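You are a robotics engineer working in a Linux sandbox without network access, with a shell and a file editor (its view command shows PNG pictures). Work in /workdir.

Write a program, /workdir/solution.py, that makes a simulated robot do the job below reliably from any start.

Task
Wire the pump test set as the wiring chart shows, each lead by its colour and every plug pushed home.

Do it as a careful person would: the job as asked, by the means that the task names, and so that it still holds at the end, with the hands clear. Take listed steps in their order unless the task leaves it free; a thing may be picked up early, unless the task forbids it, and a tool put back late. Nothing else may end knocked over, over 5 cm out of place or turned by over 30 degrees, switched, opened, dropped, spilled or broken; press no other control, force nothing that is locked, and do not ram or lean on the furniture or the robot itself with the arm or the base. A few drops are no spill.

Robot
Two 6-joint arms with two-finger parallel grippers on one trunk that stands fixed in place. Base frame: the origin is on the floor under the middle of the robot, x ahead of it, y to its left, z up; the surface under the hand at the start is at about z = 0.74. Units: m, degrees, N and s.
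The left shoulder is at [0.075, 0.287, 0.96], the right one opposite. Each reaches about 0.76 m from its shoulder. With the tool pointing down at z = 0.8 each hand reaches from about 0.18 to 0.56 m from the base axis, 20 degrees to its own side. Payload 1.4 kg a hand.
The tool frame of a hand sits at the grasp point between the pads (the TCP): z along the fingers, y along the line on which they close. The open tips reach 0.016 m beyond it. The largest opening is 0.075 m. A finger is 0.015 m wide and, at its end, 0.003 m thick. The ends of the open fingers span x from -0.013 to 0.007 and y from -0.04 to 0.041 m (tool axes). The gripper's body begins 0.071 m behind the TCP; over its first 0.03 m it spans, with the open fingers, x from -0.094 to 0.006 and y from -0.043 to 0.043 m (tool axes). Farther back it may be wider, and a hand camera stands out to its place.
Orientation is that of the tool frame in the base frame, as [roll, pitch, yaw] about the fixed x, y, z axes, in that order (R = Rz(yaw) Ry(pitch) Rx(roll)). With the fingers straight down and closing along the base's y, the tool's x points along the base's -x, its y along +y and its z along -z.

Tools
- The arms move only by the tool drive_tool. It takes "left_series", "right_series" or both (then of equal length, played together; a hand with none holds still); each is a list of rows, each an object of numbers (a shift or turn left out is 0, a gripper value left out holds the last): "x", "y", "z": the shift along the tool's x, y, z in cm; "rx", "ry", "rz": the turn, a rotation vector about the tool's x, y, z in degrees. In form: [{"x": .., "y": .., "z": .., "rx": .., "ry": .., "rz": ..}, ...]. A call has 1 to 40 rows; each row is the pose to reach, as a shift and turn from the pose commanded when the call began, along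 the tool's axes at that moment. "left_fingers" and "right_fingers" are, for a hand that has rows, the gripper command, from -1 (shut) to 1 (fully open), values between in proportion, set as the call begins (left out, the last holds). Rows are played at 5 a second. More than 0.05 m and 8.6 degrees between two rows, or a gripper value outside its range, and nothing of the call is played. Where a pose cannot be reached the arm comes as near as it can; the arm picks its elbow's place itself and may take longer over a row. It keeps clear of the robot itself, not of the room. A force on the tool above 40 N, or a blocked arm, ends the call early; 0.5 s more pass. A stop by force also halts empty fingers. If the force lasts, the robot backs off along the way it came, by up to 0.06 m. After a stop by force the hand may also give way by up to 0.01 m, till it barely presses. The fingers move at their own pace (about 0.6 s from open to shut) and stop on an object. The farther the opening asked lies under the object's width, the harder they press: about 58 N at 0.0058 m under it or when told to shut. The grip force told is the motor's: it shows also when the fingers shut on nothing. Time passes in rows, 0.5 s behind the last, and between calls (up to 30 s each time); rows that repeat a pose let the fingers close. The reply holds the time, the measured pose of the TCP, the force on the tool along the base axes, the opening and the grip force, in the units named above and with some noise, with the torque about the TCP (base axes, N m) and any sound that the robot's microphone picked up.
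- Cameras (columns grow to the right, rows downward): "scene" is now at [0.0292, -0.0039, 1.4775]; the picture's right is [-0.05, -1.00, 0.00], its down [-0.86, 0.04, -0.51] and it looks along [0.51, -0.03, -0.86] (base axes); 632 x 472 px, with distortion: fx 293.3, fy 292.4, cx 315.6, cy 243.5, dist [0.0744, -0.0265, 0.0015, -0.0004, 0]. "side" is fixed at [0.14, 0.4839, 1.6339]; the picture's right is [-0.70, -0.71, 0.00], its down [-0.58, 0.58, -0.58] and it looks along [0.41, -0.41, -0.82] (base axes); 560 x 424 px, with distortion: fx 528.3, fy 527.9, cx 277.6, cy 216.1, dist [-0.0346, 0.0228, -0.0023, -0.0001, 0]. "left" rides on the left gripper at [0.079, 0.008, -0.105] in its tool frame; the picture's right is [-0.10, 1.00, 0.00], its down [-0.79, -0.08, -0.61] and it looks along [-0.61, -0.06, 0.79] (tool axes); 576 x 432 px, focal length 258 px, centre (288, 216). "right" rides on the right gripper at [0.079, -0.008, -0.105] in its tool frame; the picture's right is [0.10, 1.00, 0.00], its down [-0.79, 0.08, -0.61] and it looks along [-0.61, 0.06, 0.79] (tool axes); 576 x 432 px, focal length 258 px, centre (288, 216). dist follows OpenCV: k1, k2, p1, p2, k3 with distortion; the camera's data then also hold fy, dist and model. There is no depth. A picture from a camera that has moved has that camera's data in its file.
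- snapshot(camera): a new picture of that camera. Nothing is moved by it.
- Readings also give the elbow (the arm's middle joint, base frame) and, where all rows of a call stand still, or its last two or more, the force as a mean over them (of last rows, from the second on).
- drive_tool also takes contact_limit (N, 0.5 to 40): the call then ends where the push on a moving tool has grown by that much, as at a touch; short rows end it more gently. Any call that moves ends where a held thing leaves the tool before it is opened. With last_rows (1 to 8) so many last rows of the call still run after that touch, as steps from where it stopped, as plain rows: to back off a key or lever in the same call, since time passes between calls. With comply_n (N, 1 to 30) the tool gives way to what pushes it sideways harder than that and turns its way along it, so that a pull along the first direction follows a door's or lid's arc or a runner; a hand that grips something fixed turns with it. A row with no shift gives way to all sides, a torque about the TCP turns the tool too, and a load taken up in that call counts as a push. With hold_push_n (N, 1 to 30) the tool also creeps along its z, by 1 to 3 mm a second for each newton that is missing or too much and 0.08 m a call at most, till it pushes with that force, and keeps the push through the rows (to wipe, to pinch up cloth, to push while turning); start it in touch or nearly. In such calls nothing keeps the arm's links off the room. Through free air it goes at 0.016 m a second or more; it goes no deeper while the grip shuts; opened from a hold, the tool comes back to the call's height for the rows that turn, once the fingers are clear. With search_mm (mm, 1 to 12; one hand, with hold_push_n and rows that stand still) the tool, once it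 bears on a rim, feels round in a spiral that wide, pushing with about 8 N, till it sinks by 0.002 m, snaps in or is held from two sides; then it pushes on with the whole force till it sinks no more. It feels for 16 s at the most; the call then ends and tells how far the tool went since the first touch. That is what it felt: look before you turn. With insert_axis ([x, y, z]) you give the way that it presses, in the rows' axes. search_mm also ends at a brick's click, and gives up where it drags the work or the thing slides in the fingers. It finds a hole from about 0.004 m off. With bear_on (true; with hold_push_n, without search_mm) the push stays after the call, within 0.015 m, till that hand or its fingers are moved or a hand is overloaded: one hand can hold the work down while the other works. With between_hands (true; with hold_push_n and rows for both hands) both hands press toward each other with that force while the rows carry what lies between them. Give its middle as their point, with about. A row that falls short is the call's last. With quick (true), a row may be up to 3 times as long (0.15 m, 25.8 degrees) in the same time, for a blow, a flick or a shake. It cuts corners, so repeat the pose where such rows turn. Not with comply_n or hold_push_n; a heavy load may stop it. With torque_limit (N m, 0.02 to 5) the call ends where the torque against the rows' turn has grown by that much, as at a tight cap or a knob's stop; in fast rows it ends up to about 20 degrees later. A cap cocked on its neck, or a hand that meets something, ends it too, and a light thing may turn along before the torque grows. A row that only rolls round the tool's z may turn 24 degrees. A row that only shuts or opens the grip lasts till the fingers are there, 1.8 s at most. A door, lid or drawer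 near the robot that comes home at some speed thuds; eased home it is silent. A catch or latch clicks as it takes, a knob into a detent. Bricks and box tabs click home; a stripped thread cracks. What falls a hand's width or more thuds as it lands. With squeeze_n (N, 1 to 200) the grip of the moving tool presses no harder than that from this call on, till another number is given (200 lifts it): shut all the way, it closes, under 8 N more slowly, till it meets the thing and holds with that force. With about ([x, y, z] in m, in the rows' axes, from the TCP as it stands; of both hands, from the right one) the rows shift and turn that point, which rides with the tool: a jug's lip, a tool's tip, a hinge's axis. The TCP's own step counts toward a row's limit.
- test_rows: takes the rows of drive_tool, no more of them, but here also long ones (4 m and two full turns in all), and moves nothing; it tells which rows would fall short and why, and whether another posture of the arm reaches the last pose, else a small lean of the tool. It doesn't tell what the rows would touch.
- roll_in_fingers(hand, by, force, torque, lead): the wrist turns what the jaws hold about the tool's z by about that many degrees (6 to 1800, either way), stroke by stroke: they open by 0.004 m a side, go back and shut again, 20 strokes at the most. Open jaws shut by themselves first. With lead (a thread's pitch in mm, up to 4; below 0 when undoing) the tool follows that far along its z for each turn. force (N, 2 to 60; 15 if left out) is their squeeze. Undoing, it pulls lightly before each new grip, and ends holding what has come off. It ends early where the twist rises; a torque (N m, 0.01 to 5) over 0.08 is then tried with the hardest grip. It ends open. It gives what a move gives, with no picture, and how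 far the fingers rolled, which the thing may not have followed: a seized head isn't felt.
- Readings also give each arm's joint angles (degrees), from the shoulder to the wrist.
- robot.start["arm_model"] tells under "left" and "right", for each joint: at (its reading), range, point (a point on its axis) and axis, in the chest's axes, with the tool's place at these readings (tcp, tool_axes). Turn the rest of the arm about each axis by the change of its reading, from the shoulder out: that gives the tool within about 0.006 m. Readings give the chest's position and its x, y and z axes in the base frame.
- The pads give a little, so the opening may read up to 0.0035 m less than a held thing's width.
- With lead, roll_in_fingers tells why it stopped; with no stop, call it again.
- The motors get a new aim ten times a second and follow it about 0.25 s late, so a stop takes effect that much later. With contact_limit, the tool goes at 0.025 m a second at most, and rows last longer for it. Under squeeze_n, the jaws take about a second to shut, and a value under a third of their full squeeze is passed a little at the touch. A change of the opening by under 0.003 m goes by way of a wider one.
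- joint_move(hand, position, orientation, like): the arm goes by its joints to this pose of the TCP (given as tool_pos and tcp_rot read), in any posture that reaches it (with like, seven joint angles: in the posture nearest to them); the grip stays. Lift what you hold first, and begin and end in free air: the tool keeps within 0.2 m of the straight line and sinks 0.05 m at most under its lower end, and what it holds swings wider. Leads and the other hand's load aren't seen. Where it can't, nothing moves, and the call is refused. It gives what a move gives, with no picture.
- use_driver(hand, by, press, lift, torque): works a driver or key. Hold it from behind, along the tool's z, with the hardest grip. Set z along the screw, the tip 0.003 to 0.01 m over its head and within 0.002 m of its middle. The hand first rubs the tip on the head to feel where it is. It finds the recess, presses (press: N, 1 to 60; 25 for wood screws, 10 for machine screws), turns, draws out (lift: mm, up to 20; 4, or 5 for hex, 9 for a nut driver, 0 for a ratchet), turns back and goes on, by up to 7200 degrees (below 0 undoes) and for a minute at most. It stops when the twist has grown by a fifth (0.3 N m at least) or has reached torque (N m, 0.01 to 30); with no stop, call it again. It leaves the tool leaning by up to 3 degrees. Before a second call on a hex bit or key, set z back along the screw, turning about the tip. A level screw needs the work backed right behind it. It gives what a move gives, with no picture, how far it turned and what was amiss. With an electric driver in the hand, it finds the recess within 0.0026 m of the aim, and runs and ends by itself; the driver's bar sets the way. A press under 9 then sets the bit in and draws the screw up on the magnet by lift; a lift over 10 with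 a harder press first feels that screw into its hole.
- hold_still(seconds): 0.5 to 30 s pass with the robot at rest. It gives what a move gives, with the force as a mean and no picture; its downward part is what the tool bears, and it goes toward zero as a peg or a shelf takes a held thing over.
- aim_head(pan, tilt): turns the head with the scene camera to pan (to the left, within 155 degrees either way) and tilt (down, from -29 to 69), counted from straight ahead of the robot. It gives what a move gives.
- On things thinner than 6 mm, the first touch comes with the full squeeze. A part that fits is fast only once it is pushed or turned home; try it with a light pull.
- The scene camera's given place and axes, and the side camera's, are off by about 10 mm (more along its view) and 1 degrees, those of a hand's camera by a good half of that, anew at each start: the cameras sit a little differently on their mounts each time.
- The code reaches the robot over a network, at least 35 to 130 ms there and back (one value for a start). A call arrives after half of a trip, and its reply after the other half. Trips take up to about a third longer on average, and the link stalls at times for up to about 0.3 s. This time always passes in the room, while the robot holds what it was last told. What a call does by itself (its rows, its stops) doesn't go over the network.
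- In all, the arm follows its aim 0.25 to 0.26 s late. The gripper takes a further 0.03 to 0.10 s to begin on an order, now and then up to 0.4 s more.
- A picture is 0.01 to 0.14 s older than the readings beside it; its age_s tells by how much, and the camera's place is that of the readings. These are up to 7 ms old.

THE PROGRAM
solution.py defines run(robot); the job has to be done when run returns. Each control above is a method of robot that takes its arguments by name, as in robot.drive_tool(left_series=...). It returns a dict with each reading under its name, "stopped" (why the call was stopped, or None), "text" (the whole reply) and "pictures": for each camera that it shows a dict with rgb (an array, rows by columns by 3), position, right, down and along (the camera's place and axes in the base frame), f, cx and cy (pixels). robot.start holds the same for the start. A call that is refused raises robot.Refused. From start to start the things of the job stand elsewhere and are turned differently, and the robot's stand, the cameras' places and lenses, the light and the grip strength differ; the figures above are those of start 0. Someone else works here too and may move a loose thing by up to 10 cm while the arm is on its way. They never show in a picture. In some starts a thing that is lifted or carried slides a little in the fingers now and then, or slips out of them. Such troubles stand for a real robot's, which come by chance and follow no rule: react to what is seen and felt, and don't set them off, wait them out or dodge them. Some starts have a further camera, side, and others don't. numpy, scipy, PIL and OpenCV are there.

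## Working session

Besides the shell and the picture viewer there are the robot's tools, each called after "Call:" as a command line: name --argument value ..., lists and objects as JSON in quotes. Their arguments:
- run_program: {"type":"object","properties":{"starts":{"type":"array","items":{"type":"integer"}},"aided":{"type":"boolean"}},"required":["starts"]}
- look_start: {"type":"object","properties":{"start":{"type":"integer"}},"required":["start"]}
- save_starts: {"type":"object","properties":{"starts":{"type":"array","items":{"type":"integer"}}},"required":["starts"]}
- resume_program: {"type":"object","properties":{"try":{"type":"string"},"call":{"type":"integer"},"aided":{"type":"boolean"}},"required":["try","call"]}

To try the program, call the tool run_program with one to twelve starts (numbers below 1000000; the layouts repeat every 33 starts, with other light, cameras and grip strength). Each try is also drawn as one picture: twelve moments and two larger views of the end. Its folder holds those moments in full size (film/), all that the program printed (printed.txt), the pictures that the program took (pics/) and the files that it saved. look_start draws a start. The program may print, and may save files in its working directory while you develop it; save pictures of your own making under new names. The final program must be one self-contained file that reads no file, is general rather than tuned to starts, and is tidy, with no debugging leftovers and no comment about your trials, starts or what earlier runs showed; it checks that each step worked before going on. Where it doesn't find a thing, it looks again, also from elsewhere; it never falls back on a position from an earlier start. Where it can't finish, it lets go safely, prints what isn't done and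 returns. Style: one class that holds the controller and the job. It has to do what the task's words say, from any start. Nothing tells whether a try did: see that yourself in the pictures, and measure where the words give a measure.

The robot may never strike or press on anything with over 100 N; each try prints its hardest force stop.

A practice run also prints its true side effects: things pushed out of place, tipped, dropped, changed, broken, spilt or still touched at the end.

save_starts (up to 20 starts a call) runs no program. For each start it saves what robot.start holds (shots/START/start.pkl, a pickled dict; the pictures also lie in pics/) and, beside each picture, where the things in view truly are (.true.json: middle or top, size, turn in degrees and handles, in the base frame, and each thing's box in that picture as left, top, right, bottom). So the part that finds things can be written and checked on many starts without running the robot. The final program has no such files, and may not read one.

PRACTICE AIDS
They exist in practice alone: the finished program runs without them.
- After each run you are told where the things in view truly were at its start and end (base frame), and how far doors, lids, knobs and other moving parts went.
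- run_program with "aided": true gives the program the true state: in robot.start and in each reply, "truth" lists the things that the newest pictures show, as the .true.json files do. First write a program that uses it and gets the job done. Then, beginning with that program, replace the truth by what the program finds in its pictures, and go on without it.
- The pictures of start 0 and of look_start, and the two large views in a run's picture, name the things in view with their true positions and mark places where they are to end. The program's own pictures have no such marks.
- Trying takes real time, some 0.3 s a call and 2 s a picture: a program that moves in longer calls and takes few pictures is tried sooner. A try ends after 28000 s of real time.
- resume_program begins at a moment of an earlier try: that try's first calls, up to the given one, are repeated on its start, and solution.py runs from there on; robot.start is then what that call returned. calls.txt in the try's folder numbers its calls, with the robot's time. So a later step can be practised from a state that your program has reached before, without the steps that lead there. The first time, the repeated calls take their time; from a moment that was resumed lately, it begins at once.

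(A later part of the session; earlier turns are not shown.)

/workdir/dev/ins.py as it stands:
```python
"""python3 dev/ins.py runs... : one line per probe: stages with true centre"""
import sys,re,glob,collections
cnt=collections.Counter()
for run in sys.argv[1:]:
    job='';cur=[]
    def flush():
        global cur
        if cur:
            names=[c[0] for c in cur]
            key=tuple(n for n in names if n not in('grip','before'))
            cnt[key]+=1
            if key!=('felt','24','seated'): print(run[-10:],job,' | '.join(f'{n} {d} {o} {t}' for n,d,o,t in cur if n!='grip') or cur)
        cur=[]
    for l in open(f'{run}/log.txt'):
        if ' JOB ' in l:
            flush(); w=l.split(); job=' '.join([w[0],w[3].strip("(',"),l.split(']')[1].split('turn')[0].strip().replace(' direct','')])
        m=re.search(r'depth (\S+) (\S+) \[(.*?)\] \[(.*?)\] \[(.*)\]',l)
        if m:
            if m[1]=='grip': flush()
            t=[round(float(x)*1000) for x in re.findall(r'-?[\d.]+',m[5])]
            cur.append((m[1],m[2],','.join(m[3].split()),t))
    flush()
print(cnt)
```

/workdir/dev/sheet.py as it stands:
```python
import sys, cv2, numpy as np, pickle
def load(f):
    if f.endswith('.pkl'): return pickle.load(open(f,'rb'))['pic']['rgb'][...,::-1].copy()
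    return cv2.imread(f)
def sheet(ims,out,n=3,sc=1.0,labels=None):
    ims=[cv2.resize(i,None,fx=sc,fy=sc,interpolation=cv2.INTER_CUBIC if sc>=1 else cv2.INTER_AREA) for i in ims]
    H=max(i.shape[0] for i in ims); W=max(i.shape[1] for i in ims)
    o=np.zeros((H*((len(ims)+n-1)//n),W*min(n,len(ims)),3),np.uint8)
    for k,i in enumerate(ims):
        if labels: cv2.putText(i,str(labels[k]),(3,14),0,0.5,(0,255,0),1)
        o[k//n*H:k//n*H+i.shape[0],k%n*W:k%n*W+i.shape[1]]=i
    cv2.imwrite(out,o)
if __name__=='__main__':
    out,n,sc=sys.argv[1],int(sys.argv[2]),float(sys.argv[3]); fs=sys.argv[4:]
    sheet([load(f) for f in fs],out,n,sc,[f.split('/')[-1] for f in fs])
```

```bash
cd /workdir && cat dev/sum.sh; cat dev/track.py | head -40; for d in runs/029_* runs/031_*; do echo "$d $(tail -1 $d/printed.txt)"; done; cat runs/029_*/log.txt runs/031_start2*/log.txt | grep -E '>>' | sed 's/.*>> //; s/\(red\|black\|brown\|blue\|yellow\)/C/; s/\(left\|right\)/H/; s/(.*//' | sort | uniq -c | sort -rn
```

```text
#!/bin/bash
# one line per job; only those with trouble unless ALL=1
for r in "$@"; do echo "== $r"; awk -v all=$ALL 'function out(){ if(j!="" && (all || n>1 || r ~ />>/ || r ~ /!/ || (d && !(r ~ /SNAP/)))) print j, "tries",n, r } /JOB/{out(); k++; j=$1" "$4" "$5" "$6" "$7" "$9" "$(NF-6)" "$(NF-5)" "$(NF-4)" "$(NF-3)" "$(NF-2); d=($0 ~ /direct/); n=0; r=""} /depth before/{n++} /snap/{r=r" SNAP"} / pop /{r=r" !POP"} /left the tool/{r=r" !SLIP"} />>/{r=r" >>"$6" "$7" "$8" "$9" "$10" "$11} END{out(); print k,"jobs"}' /workdir/runs/$r/log.txt | sed 's/turn=0 //; s/tilt=37 //; s/lean=0//' | cut -c1-130; done
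"""python3 dev/track.py run colour : true places of its plugs whenever they change while in a socket"""
import sys,glob,pickle,os,numpy as np
run,col=sys.argv[1:3]; last={}
for f in sorted(glob.glob(f'/workdir/runs/{run}/m*.pickle'),key=lambda f:int(os.path.basename(f)[1:-7])):
    m=pickle.load(open(f,'rb'))
    for t in m['truth'] or []:
        if t['name']==col+' plug' and abs(t['centre'][2]-.785)<.003 and t['centre'][0]>.435:
            k=round(t['centre'][1],2)
            if last.get(k)!=t['centre'][0]: print(os.path.basename(f)[1:-7],m['stage'],t['centre'],end=' | '); last[k]=t['centre'][0]
print()
runs/029_start10 calls 837 done 10 cpu 332
runs/029_start11 calls 1352 done 9 cpu 668
runs/029_start12 calls 689 done 10 cpu 256
runs/029_start13 calls 678 done 10 cpu 209
runs/029_start14 calls 614 done 10 cpu 200
runs/029_start15 calls 1073 done 9 cpu 418
runs/029_start8 calls 628 done 10 cpu 201
runs/029_start9 calls 647 done 10 cpu 248
runs/031_start16 calls 1547 done 8 cpu 1040
runs/031_start17 calls 950 done 8 cpu 692
runs/031_start18 calls 797 done 10 cpu 601
runs/031_start19 calls 2535 done 7 cpu 2063
runs/031_start20 calls 752 done 10 cpu 484
runs/031_start21 calls 741 done 10 cpu 526
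runs/031_start22 calls 821 done 10 cpu 491
runs/031_start23 calls 612 done 10 cpu 400
runs/031_start24 calls 799 done 10 cpu 559
runs/031_start25 calls 706 done 10 cpu 423
runs/031_start26 calls 1054 done 10 cpu 811
runs/031_start27 calls 755 done 10 cpu 479
     16 Setback: the C plug is not as planned
     14 All five leads are plugged in as the chart shows.
      7 Setback: the fingers did not come down beside the C plug.
      6 Setback: the H hand met something 
      4 Setback: the C plug did not go into its socket.
      3 Setback: the H hand was held back.
      1 Not done: the C plug is not home in ARRAY -.
      1 Not done: the C plug is not home in ARRAY +.
```

```bash
cd /workdir && python3 dev/ins.py runs/031_start2* | head -150
```

```text
31_start20 291 black CONT P- left before -5.2 0.,-1.2 [480, 60, 784, 94000] | felt 7.3 0.1,-2.8 [493, 60, 783, 94000] | 24 12.0 -1.9 [498, 60, 784, 93000] | 20 12.4 -2. [498, 60, 784, 93000]
31_start20 338 black ARRA _ left before -6.3 0.5,-2.3 [480, 250, 783, 93000] | felt 7.4 -0.8,-1.4 [493, 249, 784, 93000] | 24 12.4 -0.2 [498, 249, 785, 90000] | 20 12.4 -0.2 [498, 249, 785, 90000]
31_start20 372 brown CONT U right before -5.1 -0.1,-2.2 [475, -1, 784, 94000] | felt 1.6 0.6,-0.7 [481, 1, 786, 93000]
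31_start20 372 brown CONT U right before -6.0 -0.1,-2.4 [474, 1, 784, 91000] | felt 14.5 -0.9,-1.1 [493, 1, 784, 92000] | 24 17.7 1.4 [498, 0, 785, 89000] | 20 19.0 1.1 [498, 0, 785, 89000]
31_start20 428 brown MOTO U right [('grip', '12.6', '-3.2', [466, -304, 787, 93000])]
31_start20 478 brown MOTO U right before -5.1 -0.1,-1.6 [473, -302, 783, 90000] | felt 14.7 1.8,0.6 [493, -301, 784, 91000] | 24 19.4 3.1 [498, -302, 785, 89000] | 20 20.1 2.9 [498, -302, 785, 89000]
31_start20 518 yellow CONT W right before -5.9 0.5,-1.5 [475, -81, 784, 90000] | felt 14.6 2.9,0.3 [496, -80, 785, 91000] | 20 16.6 -0. [498, -80, 785, 91000]
31_start20 557 yellow MOTO W right before -6.1 -1.,-1.7 [473, -261, 784, 93000] | felt 12.0 -1.1,-1.7 [491, -260, 783, 94000] | 24 18.5 3. [498, -260, 786, 88000] | 20 18.5 3. [498, -260, 786, 88000]
31_start20 589 red CONT P+ left before -5.4 0.5,-2. [479, 100, 783, 90000] | felt 12.9 0.3,0.6 [497, 100, 785, 91000] | 20 14.0 -0.1 [498, 100, 785, 90000]
31_start20 623 red ARRA * left before -6.8 0.7,-1.9 [477, 292, 783, 93000] | felt 9.8 0.7,-0.7 [493, 291, 784, 93000] | 24 14.4 2.6 [498, 291, 786, 88000] | 20 14.7 2.6 [498, 291, 786, 89000]
31_start20 652 blue CONT V right before -6.4 -1.2,-1.7 [473, -41, 784, 90000] | felt 2.1 0.6,1.7 [481, -39, 788, 90000]
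31_start20 652 blue CONT V right before -5.9 0.7,-0.9 [474, -39, 785, 91000] | felt 2.8 -0.4,-2.7 [482, -40, 783, 90000]
31_start20 652 blue CONT V right before -6.4 0.4,-3.9 [474, -38, 782, 91000] | felt 12.4 1.6,-0.2 [494, -39, 784, 91000] | 24 16.2 -0.3 [498, -40, 784, 92000] | 20 16.6 -0.5 [498, -40, 784, 91000]
31_start20 707 blue MOTO V right before -6.6 -0.,-1.9 [469, -218, 786, 88000] | felt 12.8 1.6,-0.8 [489, -218, 786, 89000] | 24 19.8 1.4 [495, -218, 786, 87000] | 27 22.3 1.9 [498, -218, 786, 87000] | 20 22.2 1.5 [498, -218, 786, 86000]
31_start21 320 blue CONT V right before -5.8 -0.7,-1.6 [474, -42, 784, 92000] | felt 2.4 3.1,-0.4 [481, -37, 785, 91000]
31_start21 320 blue CONT V right before -6.4 1.,-1.4 [475, -41, 784, 92000] | felt 11.1 0.6,-2. [492, -40, 784, 93000] | 24 16.2 0.9 [498, -40, 785, 89000] | 20 17.0 1.2 [498, -40, 785, 89000]
31_start21 368 blue MOTO V right before -5.9 0.5,-1.3 [474, -220, 785, 90000] | felt 16.8 2.4,0.2 [497, -218, 784, 92000] | 20 17.3 -0.3 [498, -218, 784, 92000]
31_start21 400 black CONT P- left before -5.2 0.3,-1.4 [475, 61, 785, 91000] | felt 14.4 -1.2,-0.5 [495, 60, 784, 92000] | 24 16.4 -1. [498, 60, 784, 92000] | 20 17.2 -1. [498, 60, 784, 91000]
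31_start21 470 black ARRA _ left before -6.7 0.4,-1.4 [473, 250, 783, 91000] | felt 12.7 -1.8,0.4 [492, 249, 784, 92000] | 24 17.9 2.5 [498, 249, 786, 89000] | 20 18.2 2.6 [498, 249, 786, 88000]
31_start21 507 brown CONT U right before -6.6 0.1,-2. [476, -2, 783, 92000] | felt 11.7 -0.8,-0.9 [493, 0, 784, 93000] | 24 15.9 1.9 [498, 0, 785, 89000] | 20 15.9 1.3 [498, 0, 786, 89000]
31_start21 551 brown MOTO U right before -5.5 -0.4,-1.9 [474, -304, 784, 90000] | felt 13.3 0.2,-0.7 [493, -302, 785, 91000] | 24 17.9 1.1 [498, -302, 785, 89000] | 20 18.1 1. [498, -302, 785, 89000]
31_start21 582 yellow CONT W right before -5.3 -0.2,-1.7 [470, -80, 786, 90000] | felt 6.1 0.7,-3.1 [481, -78, 785, 90000] | 24 20.3 0.2 [496, -80, 786, 87000] | 27 23.1 1.2 [498, -80, 786, 86000] | 20 22.7 0.5 [498, -80, 786, 87000]
31_start21 619 yellow MOTO W right before -6.2 0.2,-1.4 [472, -260, 785, 88000] | felt 17.9 0.2,0.7 [496, -260, 785, 90000] | 20 19.4 0. [498, -260, 785, 90000]
31_start21 651 red CONT P+ left before -5.1 -0.2,-1.3 [474, 100, 784, 91000] | felt 11.8 -2.3,-0.2 [493, 100, 784, 92000] | 24 17.3 0.3 [498, 100, 785, 91000] | 20 17.5 0.3 [498, 100, 785, 91000]
31_start21 702 red ARRA * left before -5.6 -0.3,-2. [475, 292, 783, 91000] | felt 12.9 0.,-0.6 [493, 291, 784, 92000] | 24 17.7 2.1 [498, 291, 785, 89000] | 20 17.5 1.2 [498, 291, 785, 89000]
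31_start22 202 black CONT P- left before -6.4 0.2,-2.3 [427, 61, 784, 94000] | felt 9.6 0.2,-2.5 [442, 60, 783, 94000] | 24 15.2 1.3 [448, 60, 785, 90000] | 20 15.2 1.8 [448, 60, 785, 90000]
31_start22 244 black ARRA _ left before -6.4 -0.2,-2.4 [423, 250, 783, 93000] | felt 12.1 -0.9,-1.2 [441, 249, 783, 94000] | 24 18.6 2.9 [448, 249, 786, 88000] | 20 18.8 3.5 [448, 249, 786, 89000]
31_start22 281 brown CONT U right before -6.6 0.6,-2. [424, 1, 784, 91000] | felt 3.3 3.3,-0.4 [431, 5, 785, 91000] | 24 2.6 -3.7 [431, 4, 783, 90000]
31_start22 281 brown CONT U right before -6.9 -0.1,-1.3 [423, 1, 784, 92000] | felt 12.8 -1.,-2.2 [443, 0, 784, 93000] | 24 16.2 -1.5 [448, 0, 784, 92000] | 20 16.6 -1.3 [448, 0, 784, 92000]
31_start22 327 brown MOTO U right before -2.3 -0.7,0.7 [426, -302, 788, 96000] | felt 11.6 0.5,-4.2 [440, -302, 783, 96000] | 24 13.5 -5.3 [442, -302, 783, 95000] | 27 12.5 2.1 [440, -302, 788, 83000] | 30 12.9 5.3 [441, -302, 789, 81000] | 30 12.5 4.5 [441, -302, 790, 78000] | -8 10.8 4.7 [439, -302, 790, 79000] | 24 17.1 3. [448, -302, 785, 89000] | 20 17.0 3.4 [448, -302, 786, 89000]
31_start22 394 yellow CONT W right before -5.8 -0.8,-2.5 [427, -82, 782, 91000] | felt 10.0 2.4,0.1 [443, -80, 784, 91000] | 24 13.9 0.7 [448, -80, 784, 92000] | 20 14.3 -0.2 [448, -80, 785, 91000]
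31_start22 432 yellow MOTO W right before -5.1 0.2,-1.1 [426, -260, 784, 91000] | felt 15.3 0.6,0.1 [446, -260, 784, 92000] | 24 16.2 0.6 [448, -260, 784, 92000] | 20 16.8 -0.6 [448, -260, 784, 92000]
31_start22 476 red CONT P+ left before -6.2 -0.2,-2.4 [425, 100, 783, 90000] | felt 15.2 -2.,0.1 [447, 99, 784, 91000] | 20 16.2 0.6 [448, 99, 784, 91000]
31_start22 512 red ARRA * left before -6.0 0.6,-1.6 [423, 292, 783, 90000] | felt 14.7 -0.3,0.6 [444, 291, 785, 91000] | 24 18.7 1.7 [448, 291, 785, 89000] | 20 19.9 1.2 [448, 291, 785, 89000]
31_start22 543 blue CONT V right before -5.3 -0.2,-2.3 [424, -41, 784, 90000] | felt 7.8 0.5,-1.6 [437, -40, 785, 90000] | 24 17.5 0.7 [448, -40, 785, 89000] | 20 18.3 -0.2 [448, -40, 785, 89000]
31_start22 780 blue MOTO V right before -5.3 0.5,-2.1 [428, -218, 785, 91000] | felt 9.4 2.4,-0.9 [443, -218, 784, 92000] | 24 14.0 0.7 [448, -218, 785, 89000] | 20 14.3 1.4 [448, -218, 786, 89000]
31_start23 207 brown CONT U right before -6.2 -0.4,-2.3 [477, -101, 783, 92000] | felt 10.6 1.6,-1. [494, -100, 784, 92000] | 24 14.7 1.4 [498, -100, 785, 89000] | 20 15.3 0.6 [498, -100, 785, 89000]
31_start23 256 brown MOTO U right before -6.4 -0.3,-1.5 [475, -402, 784, 92000] | felt 11.2 -0.6,-1.4 [493, -402, 784, 92000] | 24 16.0 2. [498, -402, 786, 89000] | 20 16.6 1.6 [498, -402, 786, 89000]
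31_start23 287 black CONT P- left before -5.6 0.4,-2.3 [475, -39, 784, 91000] | felt 12.3 -2.2,-0.6 [494, -40, 784, 92000] | 24 15.8 0.1 [498, -40, 785, 90000] | 20 17.3 -0.1 [498, -40, 785, 90000]
31_start23 324 black ARRA _ left before -6.6 -0.,-1.5 [473, 151, 784, 92000] | felt 12.9 -1.2,-1.2 [492, 149, 784, 93000] | 24 18.5 3. [498, 149, 786, 88000] | 20 19.0 2.3 [498, 149, 786, 88000]
31_start23 356 yellow CONT W right before -5.7 -0.2,-2.1 [478, -181, 783, 92000] | felt 9.4 -0.2,-0.4 [493, -180, 784, 92000] | 24 13.8 1.1 [498, -180, 785, 90000] | 20 15.1 0.9 [498, -180, 785, 90000]
31_start23 394 yellow MOTO W right before -5.3 -0.5,-0.8 [477, -360, 785, 91000] | felt 11.7 -1.3,-0.7 [494, -360, 784, 92000] | 24 15.7 1.5 [498, -360, 785, 89000] | 20 15.9 1.5 [498, -360, 786, 89000]
31_start23 434 red CONT P+ left before -5.6 -0.1,-1.8 [473, 0, 785, 88000] | felt 15.4 -0.8,-0.7 [494, 0, 785, 89000] | 24 15.3 -0.7 [494, 0, 786, 89000] | 27 15.5 -0.1 [494, 0, 786, 88000] | 30 15.4 -1. [493, 0, 786, 87000] | 30 14.7 -0.4 [492, 0, 787, 86000] | -8 13.8 -0.3 [491, 0, 786, 87000] | 24 16.0 0.2 [498, 0, 784, 92000] | 20 16.7 1. [498, 0, 784, 92000]
31_start23 491 red ARRA * left before -6.4 0.1,-2.4 [475, 193, 783, 91000] | felt 14.0 -2.1,-0.4 [496, 191, 784, 92000] | 24 16.2 -0.5 [498, 191, 784, 91000] | 20 16.3 -0.4 [498, 191, 784, 91000]
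31_start23 527 blue CONT V right before -6.2 -1.1,-2.4 [475, -141, 784, 91000] | felt 12.0 0.4,-1. [494, -140, 784, 92000] | 24 15.7 1.8 [498, -140, 786, 88000] | 20 16.4 1.2 [498, -140, 786, 88000]
31_start23 570 blue MOTO V right before -6.3 -0.2,-1.1 [474, -317, 786, 92000] | felt 12.3 0.4,-2. [493, -318, 784, 93000] | 24 17.5 2. [498, -318, 786, 88000] | 20 17.4 1.2 [498, -318, 786, 88000]
31_start24 307 brown CONT U right before -5.6 0.4,-1.3 [475, -100, 784, 93000] | felt 11.2 0.6,-2.1 [492, -100, 783, 93000] | 24 17.1 1.7 [498, -100, 786, 89000] | 20 16.6 1. [498, -100, 786, 88000]
31_start24 353 brown MOTO U right before -5.9 0.6,-1.4 [467, -401, 786, 92000] | felt 4.4 0.6,1.5 [478, -400, 789, 92000] | 24 -7.5 -3.8 [465, -396, 786, 89000]
31_start24 353 brown MOTO U right [('grip', '13.4', '-4.1', [463, -401, 787, 92000])]
31_start24 407 brown MOTO U right before -6.4 0.2,-1.8 [475, -401, 784, 92000] | felt 11.2 -1.9,-1.1 [493, -402, 784, 92000] | 24 16.3 2. [498, -402, 786, 88000] | 20 16.7 2.1 [498, -402, 786, 88000]
31_start24 448 black CONT P- left before -6.3 0.5,-2.2 [473, -38, 784, 91000] | felt 2.4 -2.8,1.5 [481, -43, 787, 91000]
31_start24 448 black CONT P- left before -5.6 -1.,-1.3 [474, -40, 786, 92000] | felt 12.0 -2.6,-1.8 [492, -40, 784, 92000] | 24 16.9 0.7 [498, -41, 785, 89000] | 20 16.9 0.4 [498, -40, 785, 89000]
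31_start24 501 black ARRA _ left before -5.7 1.,-1.5 [474, 151, 784, 92000] | felt 11.7 -1.,-1.5 [492, 149, 784, 93000] | 24 17.9 1.6 [498, 149, 786, 89000] | 20 17.8 1.3 [498, 149, 786, 88000]
31_start24 543 yellow CONT W right before -5.9 0.2,-1.3 [474, -181, 785, 93000] | felt 1.7 3.5,-5. [481, -177, 782, 92000]
31_start24 543 yellow CONT W right before -6.2 -0.7,-2.1 [474, -183, 785, 94000] | felt 11.3 0.7,-3.3 [491, -180, 783, 94000] | 24 17.6 2. [498, -180, 786, 88000] | 20 17.8 1.9 [498, -180, 786, 88000]
31_start24 588 yellow MOTO W right before -6.0 0.6,-0.5 [477, -360, 786, 92000] | felt 8.6 -0.5,-2.3 [492, -360, 784, 92000] | 24 14.5 1.8 [498, -360, 786, 87000] | 20 15.2 1.3 [498, -360, 786, 88000]
31_start24 618 red CONT P+ left before -5.0 0.3,-1.3 [476, 0, 785, 93000] | felt 2.0 -1.8,-3.4 [482, -1, 783, 92000]
31_start24 618 red CONT P+ left before -6.6 -1.1,-2.1 [475, 0, 784, 93000] | felt 0.6 -2.4,-4.2 [480, -3, 783, 93000]
31_start24 618 red CONT P+ left before -5.9 0.4,-3.7 [474, 1, 783, 93000] | felt 11.6 -0.5,-3.1 [492, -1, 783, 94000] | 24 16.6 -1.2 [498, -1, 784, 93000] | 20 17.4 -2. [498, -1, 784, 93000]
31_start24 683 red ARRA * left before -6.3 -0.5,-1.6 [477, 192, 783, 91000] | felt 11.1 -1.1,-0.1 [494, 191, 784, 92000] | 24 14.8 -0.3 [498, 191, 784, 92000] | 20 15.5 -0.5 [498, 191, 784, 92000]
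31_start24 717 blue CONT V right before -5.1 -0.4,-1.2 [478, -141, 785, 92000] | felt 11.3 -0.7,-1.8 [494, -140, 784, 93000] | 24 14.5 0.9 [498, -140, 785, 90000] | 20 14.7 0.8 [498, -140, 785, 89000]
31_start24 752 blue MOTO V right before -6.0 -0.9,-1.9 [474, -317, 785, 92000] | felt 13.4 -1.1,-2.3 [494, -318, 784, 92000] | 24 17.4 0.9 [498, -318, 786, 88000] | 20 17.8 0.7 [498, -318, 786, 88000]
31_start25 215 brown CONT U right before -5.7 -0.4,-2.3 [423, 0, 783, 89000] | felt 2.7 0.4,1.9 [431, 0, 787, 89000]
31_start25 215 brown CONT U right before -5.9 0.9,-0.7 [424, 1, 785, 90000] | felt 2.9 3.3,-0.2 [431, 5, 786, 90000]
31_start25 215 brown CONT U right before -5.2 -0.1,-2.8 [424, 2, 782, 92000] | felt 12.5 -1.2,-1.3 [443, 0, 784, 93000] | 24 18.3 0.4 [448, 0, 785, 90000] | 20 18.3 1.4 [448, 0, 785, 89000]
31_start25 305 brown MOTO U right before -5.9 0.4,-1.5 [417, -302, 785, 93000] | felt 4.0 -1.3,-5. [427, -302, 782, 93000] | 24 16.2 5.4 [439, -302, 788, 83000] | 27 19.2 8.3 [441, -302, 789, 80000] | 30 19.0 10.2 [441, -302, 791, 76000] | 30 19.0 14.2 [442, -302, 793, 71000] | -8 18.3 12.9 [441, -302, 792, 73000] | 24 15.9 3.7 [448, -302, 786, 87000] | 20 16.9 3.4 [448, -302, 786, 88000]
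31_start25 360 black CONT P- left before -6.3 -0.4,-1.9 [424, 59, 784, 93000] | felt 12.2 -0.,-1.9 [442, 60, 783, 93000] | 24 16.5 0.5 [448, 60, 785, 90000] | 20 17.2 0.4 [448, 60, 785, 90000]
31_start25 394 black ARRA _ left before -4.9 -0.1,-1. [426, 249, 784, 94000] | felt 10.2 -0.2,-1.9 [441, 249, 783, 94000] | 24 16.9 3.1 [448, 249, 786, 89000] | 20 17.1 2.7 [448, 249, 785, 89000]
31_start25 479 yellow MOTO W right before -6.0 -0.5,-2.1 [422, -260, 784, 91000] | felt 14.1 1.5,-0.4 [443, -260, 784, 91000] | 24 19.2 3. [448, -260, 786, 86000] | 20 19.5 3.3 [448, -260, 786, 86000]
31_start25 514 yellow CONT W right before -5.1 0.1,-1.1 [428, -81, 784, 92000] | felt 10.4 -0.3,-1.6 [443, -80, 784, 93000] | 24 14.1 1.2 [448, -80, 785, 89000] | 20 15.3 1.2 [448, -80, 786, 89000]
31_start25 544 red CONT P+ left before -5.3 0.3,-1.3 [426, 100, 785, 93000] | felt 10.6 -0.9,-2.4 [442, 100, 784, 93000] | 24 16.4 1.5 [448, 100, 786, 89000] | 20 17.1 1.5 [448, 100, 786, 88000]
31_start25 580 red ARRA * left before -6.4 -0.,-2.2 [425, 291, 783, 92000] | felt 11.8 0.1,-0.8 [443, 291, 784, 93000] | 24 16.7 2.5 [448, 291, 786, 88000] | 20 16.5 2.4 [448, 291, 786, 88000]
31_start25 611 blue CONT V right before -5.7 0.4,-2.1 [424, -42, 783, 88000] | felt 16.4 2.1,1.6 [446, -40, 785, 90000] | 24 19.4 1. [448, -40, 785, 90000] | 20 19.3 1. [448, -40, 785, 89000]
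31_start25 646 blue MOTO V right before -6.8 -0.2,-2.4 [423, -218, 785, 89000] | felt 1.5 2.2,-3.2 [431, -217, 785, 88000]
31_start25 646 blue MOTO V right before -5.3 0.4,-1.1 [424, -217, 787, 90000] | felt 2.7 0.6,-4.5 [431, -216, 784, 89000]
31_start25 646 blue MOTO V right before -5.1 -0.3,-3.7 [424, -217, 783, 90000] | felt 15.0 -0.5,-1.5 [445, -219, 785, 91000] | 24 18.3 1.2 [448, -219, 786, 88000] | 20 19.4 0.9 [448, -218, 786, 88000]
31_start26 489 yellow CONT W right before -5.8 -0.,-2. [477, -181, 784, 90000] | felt 13.2 0.5,-1.2 [496, -180, 784, 92000] | 24 15.5 -1.2 [498, -180, 784, 91000] | 20 15.1 -1.4 [498, -180, 785, 91000]
31_start26 528 yellow MOTO W right before -6.1 -0.8,-2. [475, -361, 783, 91000] | felt 0.2 0.3,-4.8 [481, -361, 782, 89000]
31_start26 528 yellow MOTO W right before -6.4 -0.6,-1.1 [474, -362, 786, 92000] | felt 1.2 0.6,-3.6 [481, -362, 784, 91000]
31_start26 528 yellow MOTO W right before -5.8 -0.,-3.8 [474, -361, 783, 93000] | felt 11.7 -1.,-3. [492, -360, 784, 93000] | 24 17.3 -2.6 [497, -360, 784, 93000] | 20 17.5 -2.1 [498, -360, 784, 93000]
31_start26 609 blue CONT V right before -7.5 -1.,-3. [472, -143, 784, 94000] | felt 3.1 1.3,-1.9 [481, -139, 785, 93000] | 24 13.8 -3.2 [492, -140, 783, 94000] | 27 11.5 -1. [489, -140, 785, 90000] | 30 15.6 5.3 [493, -140, 788, 84000] | 30 15.3 3.7 [494, -141, 788, 84000] | -8 14.5 3.2 [493, -140, 787, 85000] | 24 16.2 -0.4 [498, -140, 785, 91000] | 20 16.0 -1.7 [498, -140, 785, 91000]
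31_start26 694 blue MOTO V right before -5.4 -0.3,-1.4 [475, -318, 785, 90000] | felt 14.6 -0.6,-0.7 [495, -318, 784, 91000] | 24 17.4 1.2 [498, -318, 785, 89000] | 20 17.7 1.4 [498, -318, 786, 89000]
31_start26 733 black CONT P- left before -7.0 -1.7,-1.1 [472, -39, 785, 91000] | felt 3.8 -2.5,0.7 [480, -42, 788, 90000] | 24 4.3 -0.6 [481, -43, 786, 90000]
31_start26 733 black CONT P- left before -5.8 -0.1,-2.5 [472, -41, 783, 91000] | felt 14.2 -0.2,-1. [493, -41, 784, 92000] | 24 17.7 -0.7 [498, -41, 784, 92000] | 20 18.3 -0.8 [498, -41, 784, 92000]
31_start26 787 black ARRA _ left before -5.6 -0.2,-1.3 [474, 149, 784, 93000] | felt 2.0 -0.7,-2. [481, 147, 784, 91000]
31_start26 787 black ARRA _ left before -5.3 0.7,-1.2 [474, 149, 785, 93000] | felt 11.7 -0.5,-1.7 [492, 149, 783, 94000] | 24 15.7 -1.5 [496, 149, 784, 93000] | 27 18.5 0.9 [497, 149, 785, 89000] | 20 19.7 1.1 [498, 149, 785, 90000]
31_start26 865 red CONT P+ left before -5.5 -0.1,-1.3 [472, 0, 784, 91000] | felt 2.2 2.,-2.2 [480, 2, 785, 90000]
31_start26 865 red CONT P+ left before -5.7 0.,-1.3 [474, 0, 785, 91000] | felt 3.1 0.4,-1.4 [482, -1, 785, 91000] | 24 12.6 2. [493, -1, 787, 86000] | 27 16.9 2.3 [498, -1, 786, 87000] | 20 18.5 2.2 [498, -1, 786, 87000]
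31_start26 910 red ARRA * left before -5.4 0.4,-1.9 [475, 190, 784, 92000] | felt 12.7 1.6,-2.1 [493, 191, 784, 93000] | 24 17.1 -1.4 [498, 191, 784, 93000] | 20 17.1 -1.9 [498, 191, 784, 92000]
31_start26 945 brown CONT U right before -5.1 0.3,-0.7 [476, -100, 784, 91000] | felt 1.3 0.3,-0.8 [482, -99, 785, 90000]
31_start26 945 brown CONT U right before -6.5 -0.5,-1.3 [474, -100, 785, 92000] | felt 1.2 1.5,1.5 [481, -96, 788, 91000]
31_start26 945 brown CONT U right before -6.2 -0.,-4.5 [474, -98, 782, 92000] | felt 1.7 -1.4,-4.9 [481, -99, 783, 91000]
31_start26 945 brown CONT U right before -5.8 -0.8,1.4 [474, -100, 787, 90000] | felt 15.3 0.5,0.2 [496, -100, 785, 91000] | 24 17.8 0.2 [498, -100, 785, 91000] | 20 17.1 0.3 [498, -100, 785, 90000]
31_start26 1006 brown MOTO U right before -5.7 0.1,-1.6 [472, -402, 785, 92000] | felt 14.0 -0.3,-2.1 [492, -402, 784, 93000] | 24 19.0 0.2 [498, -402, 784, 92000] | 20 19.4 0. [498, -402, 784, 92000]
31_start27 270 yellow CONT W right before -5.7 -0.4,-2. [472, -80, 785, 90000] | felt 7.5 0.2,-2. [485, -80, 785, 90000] | 24 19.6 0.8 [498, -80, 786, 88000] | 20 19.8 0.8 [498, -80, 786, 87000]
31_start27 305 yellow MOTO W right before -6.5 -0.3,-2.1 [473, -260, 784, 91000] | felt 13.5 -0.2,-1.1 [493, -260, 784, 92000] | 24 18.1 1.5 [498, -260, 786, 88000] | 20 18.0 1.5 [498, -260, 786, 88000]
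31_start27 337 black CONT P- left before -5.9 0.7,-1.4 [473, 60, 786, 92000] | felt 13.5 -1.6,-1.9 [494, 60, 785, 91000] | 24 17.7 -0.2 [498, 60, 786, 88000] | 20 18.3 -0.1 [498, 60, 786, 88000]
31_start27 377 black ARRA _ left before -6.0 -0.,-2.4 [470, 249, 784, 93000] | felt 5.4 -0.9,-1. [481, 248, 786, 93000] | 24 7.7 -0.9 [484, 249, 785, 89000] | 27 16.0 10.5 [492, 249, 792, 74000] | 30 16.1 10.8 [492, 249, 792, 74000] | 30 16.3 10.7 [492, 249, 792, 74000] | -8 15.5 10.5 [491, 249, 791, 76000] | 24 11.4 1.7 [492, 249, 784, 91000] | 27 17.3 6.8 [498, 249, 787, 85000] | 20 17.2 5.6 [498, 249, 786, 86000]
31_start27 444 brown CONT U right before -5.4 -2.3,-2.1 [474, -2, 783, 92000] | felt 5.9 0.2,-1.2 [485, 0, 784, 91000] | 24 17.2 1.8 [498, 0, 785, 89000] | 20 17.5 0.8 [498, 0, 786, 89000]
31_start27 484 brown MOTO U right before -6.1 -0.7,-1.3 [469, -304, 788, 92000] | felt 5.5 -2.1,-3.2 [481, -304, 787, 92000] | 24 -9.0 -10.1 [466, -306, 782, 88000]
31_start27 484 brown MOTO U right before -5.5 -0.2,-0.7 [462, -303, 790, 90000] | felt 9.4 -1.6,3.8 [477, -305, 794, 91000] | 24 -3.8 -1.4 [464, -304, 792, 87000]
31_start27 484 brown MOTO U right [('grip', '12.1', '-8.5', [459, -305, 792, 90000])]
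31_start27 541 brown MOTO U right before -5.7 0.2,-1.7 [472, -301, 785, 92000] | felt 15.1 -0.8,-1.7 [492, -302, 784, 92000] | 24 20.7 1.2 [498, -302, 786, 88000] | 20 20.7 1.1 [498, -302, 786, 88000]
31_start27 573 red CONT P+ left before -4.2 0.8,0.6 [473, 101, 786, 93000] | felt 3.7 -2.5,2.5 [481, 98, 788, 92000] | 24 -6.7 -4.4 [471, 103, 784, 89000]
31_start27 573 red CONT P+ left before -6.1 1.,-2.3 [469, 100, 786, 92000] | felt 4.9 -3.5,-1.7 [481, 97, 787, 92000] | 24 5.8 -3. [481, 97, 786, 91000]
31_start27 573 red CONT P+ left before -5.4 -0.1,-3.4 [473, 99, 784, 92000] | felt 12.7 -1.4,-3.3 [492, 99, 784, 93000] | 24 19.0 0.8 [498, 99, 786, 88000] | 20 19.6 0.7 [498, 99, 786, 88000]
31_start27 633 red ARRA * left before -6.1 0.3,-2.2 [474, 293, 783, 91000] | felt 14.7 0.3,-0.7 [495, 291, 784, 92000] | 24 17.7 1.7 [498, 291, 785, 89000] | 20 17.8 1.6 [498, 291, 786, 88000]
31_start27 664 blue CONT V right before -4.4 -0.1,-1.2 [475, -41, 785, 90000] | felt 1.9 2.,2. [481, -38, 789, 90000]
31_start27 664 blue CONT V right before -5.5 -0.8,-1.5 [475, -41, 785, 90000] | felt 15.8 1.8,-1.4 [497, -40, 785, 91000] | 20 17.0 -0.6 [498, -40, 785, 91000]
31_start27 709 blue MOTO V right before -5.1 -0.3,-1.2 [474, -219, 785, 89000] | felt 16.1 1.3,-0.3 [496, -218, 785, 91000] | 24 18.5 0.4 [498, -218, 785, 91000] | 20 18.8 -0.3 [498, -218, 785, 90000]
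Counter({('felt', '24', '20'): 65, ('felt',): 20, ('felt', '24'): 7, ('felt', '20'): 6, ('felt', '24', '27', '20'): 4, ('felt', '24', '27', '30', '30', '-8', '24', '20'): 4, (): 3, ('felt', '24', '27', '30', '30', '-8', '24', '27', '20'): 1})
```

```bash
cd /workdir && cat dev/off.py; python3 -c "
import cv2, numpy as np
print(cv2.getNumThreads())
try:
    import threadpoolctl; print(threadpoolctl.threadpool_info())
except Exception as e: print(e)
"; env | grep -i thread; free -m; df -h /workdir | tail -1; du -sh runs; grep -E 'JOB|>>|survey|laid' runs/031_start22/log.txt | cut -c1-170 | tail -32
```

```text
"""offline harness"""
import sys,glob,pickle,time,re,os,types; sys.path.insert(0,'/workdir/dev')
import numpy as np, cv2
from sheet import sheet
np.set_printoptions(precision=4,suppress=True,linewidth=170)
def load():
    code=''.join(open(p).read() for p in sorted(glob.glob('/workdir/src/p*.py')))
    open('/workdir/v/gen.py','w').write(code)
    g={}; exec(compile(code,'/workdir/v/gen.py','exec'),g)
    class W(g['Wiring']):
        def __init__(s,st): super().__init__(types.SimpleNamespace(start=st))
        def view(s,f):
            d=pickle.load(open(f,'rb')); h=os.path.basename(f).split('_')[1]; s.reply=d['read']
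            v=s.make_view(h,d['pic'],s.gap(h)); v.truth=d['snap'].get('truth'); return v
    g['W']=W; return g
def start(s): return pickle.load(open(f'/workdir/shots/{s%33}/start.pkl','rb'))
def overlay(v,dbg,box=None,sc=3,gam=0.7):
    px,n,r,found,vis,sw=dbg
    if box is None:
        lo=np.clip(px.min(0)-12,0,[560,420]).astype(int); hi=np.clip(px.max(0)+12,lo+8,[576,432]).astype(int); box=(*lo,*hi)
    im=np.clip((v.rgb[...,::-1]/255)**gam*270,0,255).astype(np.uint8)
    z=cv2.resize(im[box[1]:box[3],box[0]:box[2]],None,fx=sc,fy=sc,interpolation=cv2.INTER_CUBIC)
    for p,nn,rr,f,vv in zip(px,n,r,found,vis):
        q=tuple(((p-box[:2]+.5)*sc).astype(int)); 
        cv2.circle(z,q,1,(0,255,0) if f and abs(rr)<.9 else (0,0,255) if vv else (255,128,0),-1)
    return z
def runview(w,run,n):
    d=pickle.load(open(f'/workdir/runs/{run}/m{n:03d}.pickle','rb')); h=d['hand']; w.reply=d['read']; w.state=d['state']; w.arms[h].mount=d['mount']
    ms=sorted(glob.glob(f'/workdir/runs/{run}/m*.pickle'),key=lambda f:int(os.path.basename(f)[1:-7])); k=[int(os.path.basename(f)[1:-7]) for f in ms].index(n)
    ps=sorted([f for f in glob.glob(f'/workdir/runs/{run}/pics/*.png') if re.search(r'/0*[1-9]\d*_(left|right)',f)],key=lambda f:int(os.path.basename(f).split('_')[0]))
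    assert h in ps[k]; pic=dict(d['pic'],rgb=cv2.imread(ps[k])[...,::-1].copy())
    v=w.make_view(h,pic,w.gap(h)); v.truth=d['truth']; v.stage=d['stage']; return v
2
No module named 'threadpoolctl'
               total        used        free      shared  buff/cache   available
Mem:            3987         391        3384          13         467        3595
Swap:              0           0           0
/dev/vda        252G  5.6G   76G   7% /
3.7G	runs
281 t597 JOB ('brown', 0) [364.3 14.7 743.8 y86.1 p0.0] CONT U right direct turn=0 tilt=37 lean=0 roll=0 cost=0
326 t668 survey 3 brown[324 -362 y-68]1.60
327 t668 JOB ('brown', 'last') [323.8 -362.2 742.3 y-68.3 p-0.0] MOTO U right direct turn=0 tilt=37 lean=0 roll=0 cost=0
394 t767 JOB ('yellow', 0) [319.8 14.4 746.9 y96.1 p0.0] CONT W right direct turn=0 tilt=37 lean=0 roll=0 cost=0
431 t821 survey 3 yellow[371 -443 y-68]1.58
432 t821 JOB ('yellow', 'last') [371.1 -443.1 747.3 y-67.9 p-0.0] MOTO W right direct turn=0 tilt=37 lean=0 roll=0 cost=0
464 t872 JOB ('blue', 1) [299.6 -608.4 747.7 y-118.3 p-0.0] MOTO V right direct turn=0 tilt=37 lean=0 roll=0 cost=0
469 t886   >> Setback: the blue plug is not as planned
472 t892   >> Setback: the right hand met something (stopped in row 14 (right hand): the arm was blocked; the commanded pose is now the measured one).
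475 t897 survey 5 blue[254 -55 y121]1.63 blue[467 -465 y-88]1.59
476 t897 JOB ('red', 0) [266.7 31.8 746.5 y-96.8 p-0.0] CONT P+ left direct turn=0 tilt=37 lean=0 roll=0 cost=0
511 t952 survey 3 red[288 442 y80]1.52
512 t952 JOB ('red', 'last') [288.1 441.9 742.8 y80.2 p0.0] ARRA * left direct turn=0 tilt=37 lean=0 roll=0 cost=0
543 t1002 JOB ('blue', 0) [254.1 -55.5 745.6 y120.6 p0.0] CONT V right direct turn=0 tilt=37 lean=0 roll=0 cost=0
582 t1062 survey 3 blue[465 -415 y-82]1.55
583 t1062 JOB ('blue', 'last') [464.5 -414.7 744.2 y-81.7 p-0.0] MOTO V right lay turn=15 tilt=10 lean=22 roll=0 cost=43
624 t1113   >> Setback: the fingers did not come down beside the blue plug.
626 t1114 JOB ('blue', 'last') [485.8 -402.4 741.7 y-68.0 p0.0] MOTO V right lay turn=15 tilt=10 lean=22 roll=0 cost=55
666 t1157   >> Setback: the fingers did not come down beside the blue plug.
668 t1158 JOB ('blue', 'last') [499.4 -393.6 740.7 y-52.2 p0.0] MOTO V right lay turn=0 tilt=10 lean=22 roll=0 cost=60
672 t1167   >> Setback: the blue plug is not as planned
674 t1170 JOB ('blue', 'last') [502.6 -397.7 735.9 y-49.1 p0.0] MOTO V right lay turn=0 tilt=10 lean=15 roll=0 cost=60
679 t1180   >> Setback: the blue plug is not as planned
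681 t1182 JOB ('blue', 'last') [501.3 -397.2 736.4 y-46.4 p0.0] MOTO V right lay turn=0 tilt=10 lean=22 roll=0 cost=58
714 t1221   >> Setback: the fingers did not come down beside the blue plug.
716 t1222 JOB ('blue', 'last') [506.1 -380.5 737.6 y-36.7 p0.0] MOTO V right lay turn=0 tilt=10 lean=22 roll=0 cost=71
750 t1261   >> Setback: the fingers did not come down beside the blue plug.
752 t1262 JOB ('blue', 'last') [502.8 -375.9 735.2 y-36.3 p0.0] MOTO V right lay turn=15 tilt=10 lean=22 roll=0 cost=88
774 t1292   laid [378.8 -370.1 746.3 y-36.7 p-0.0] wish [498.6 -370.1 743.6 y-36.7 p0.0]
779 t1297 survey 3 blue[387 -406 y-53]1.59
780 t1297 JOB ('blue', 'last') [386.7 -406.3 743.9 y-52.9 p-0.0] MOTO V right direct turn=0 tilt=37 lean=0 roll=0 cost=0
821 t1375   >> All five leads are plugged in as the chart shows.
```

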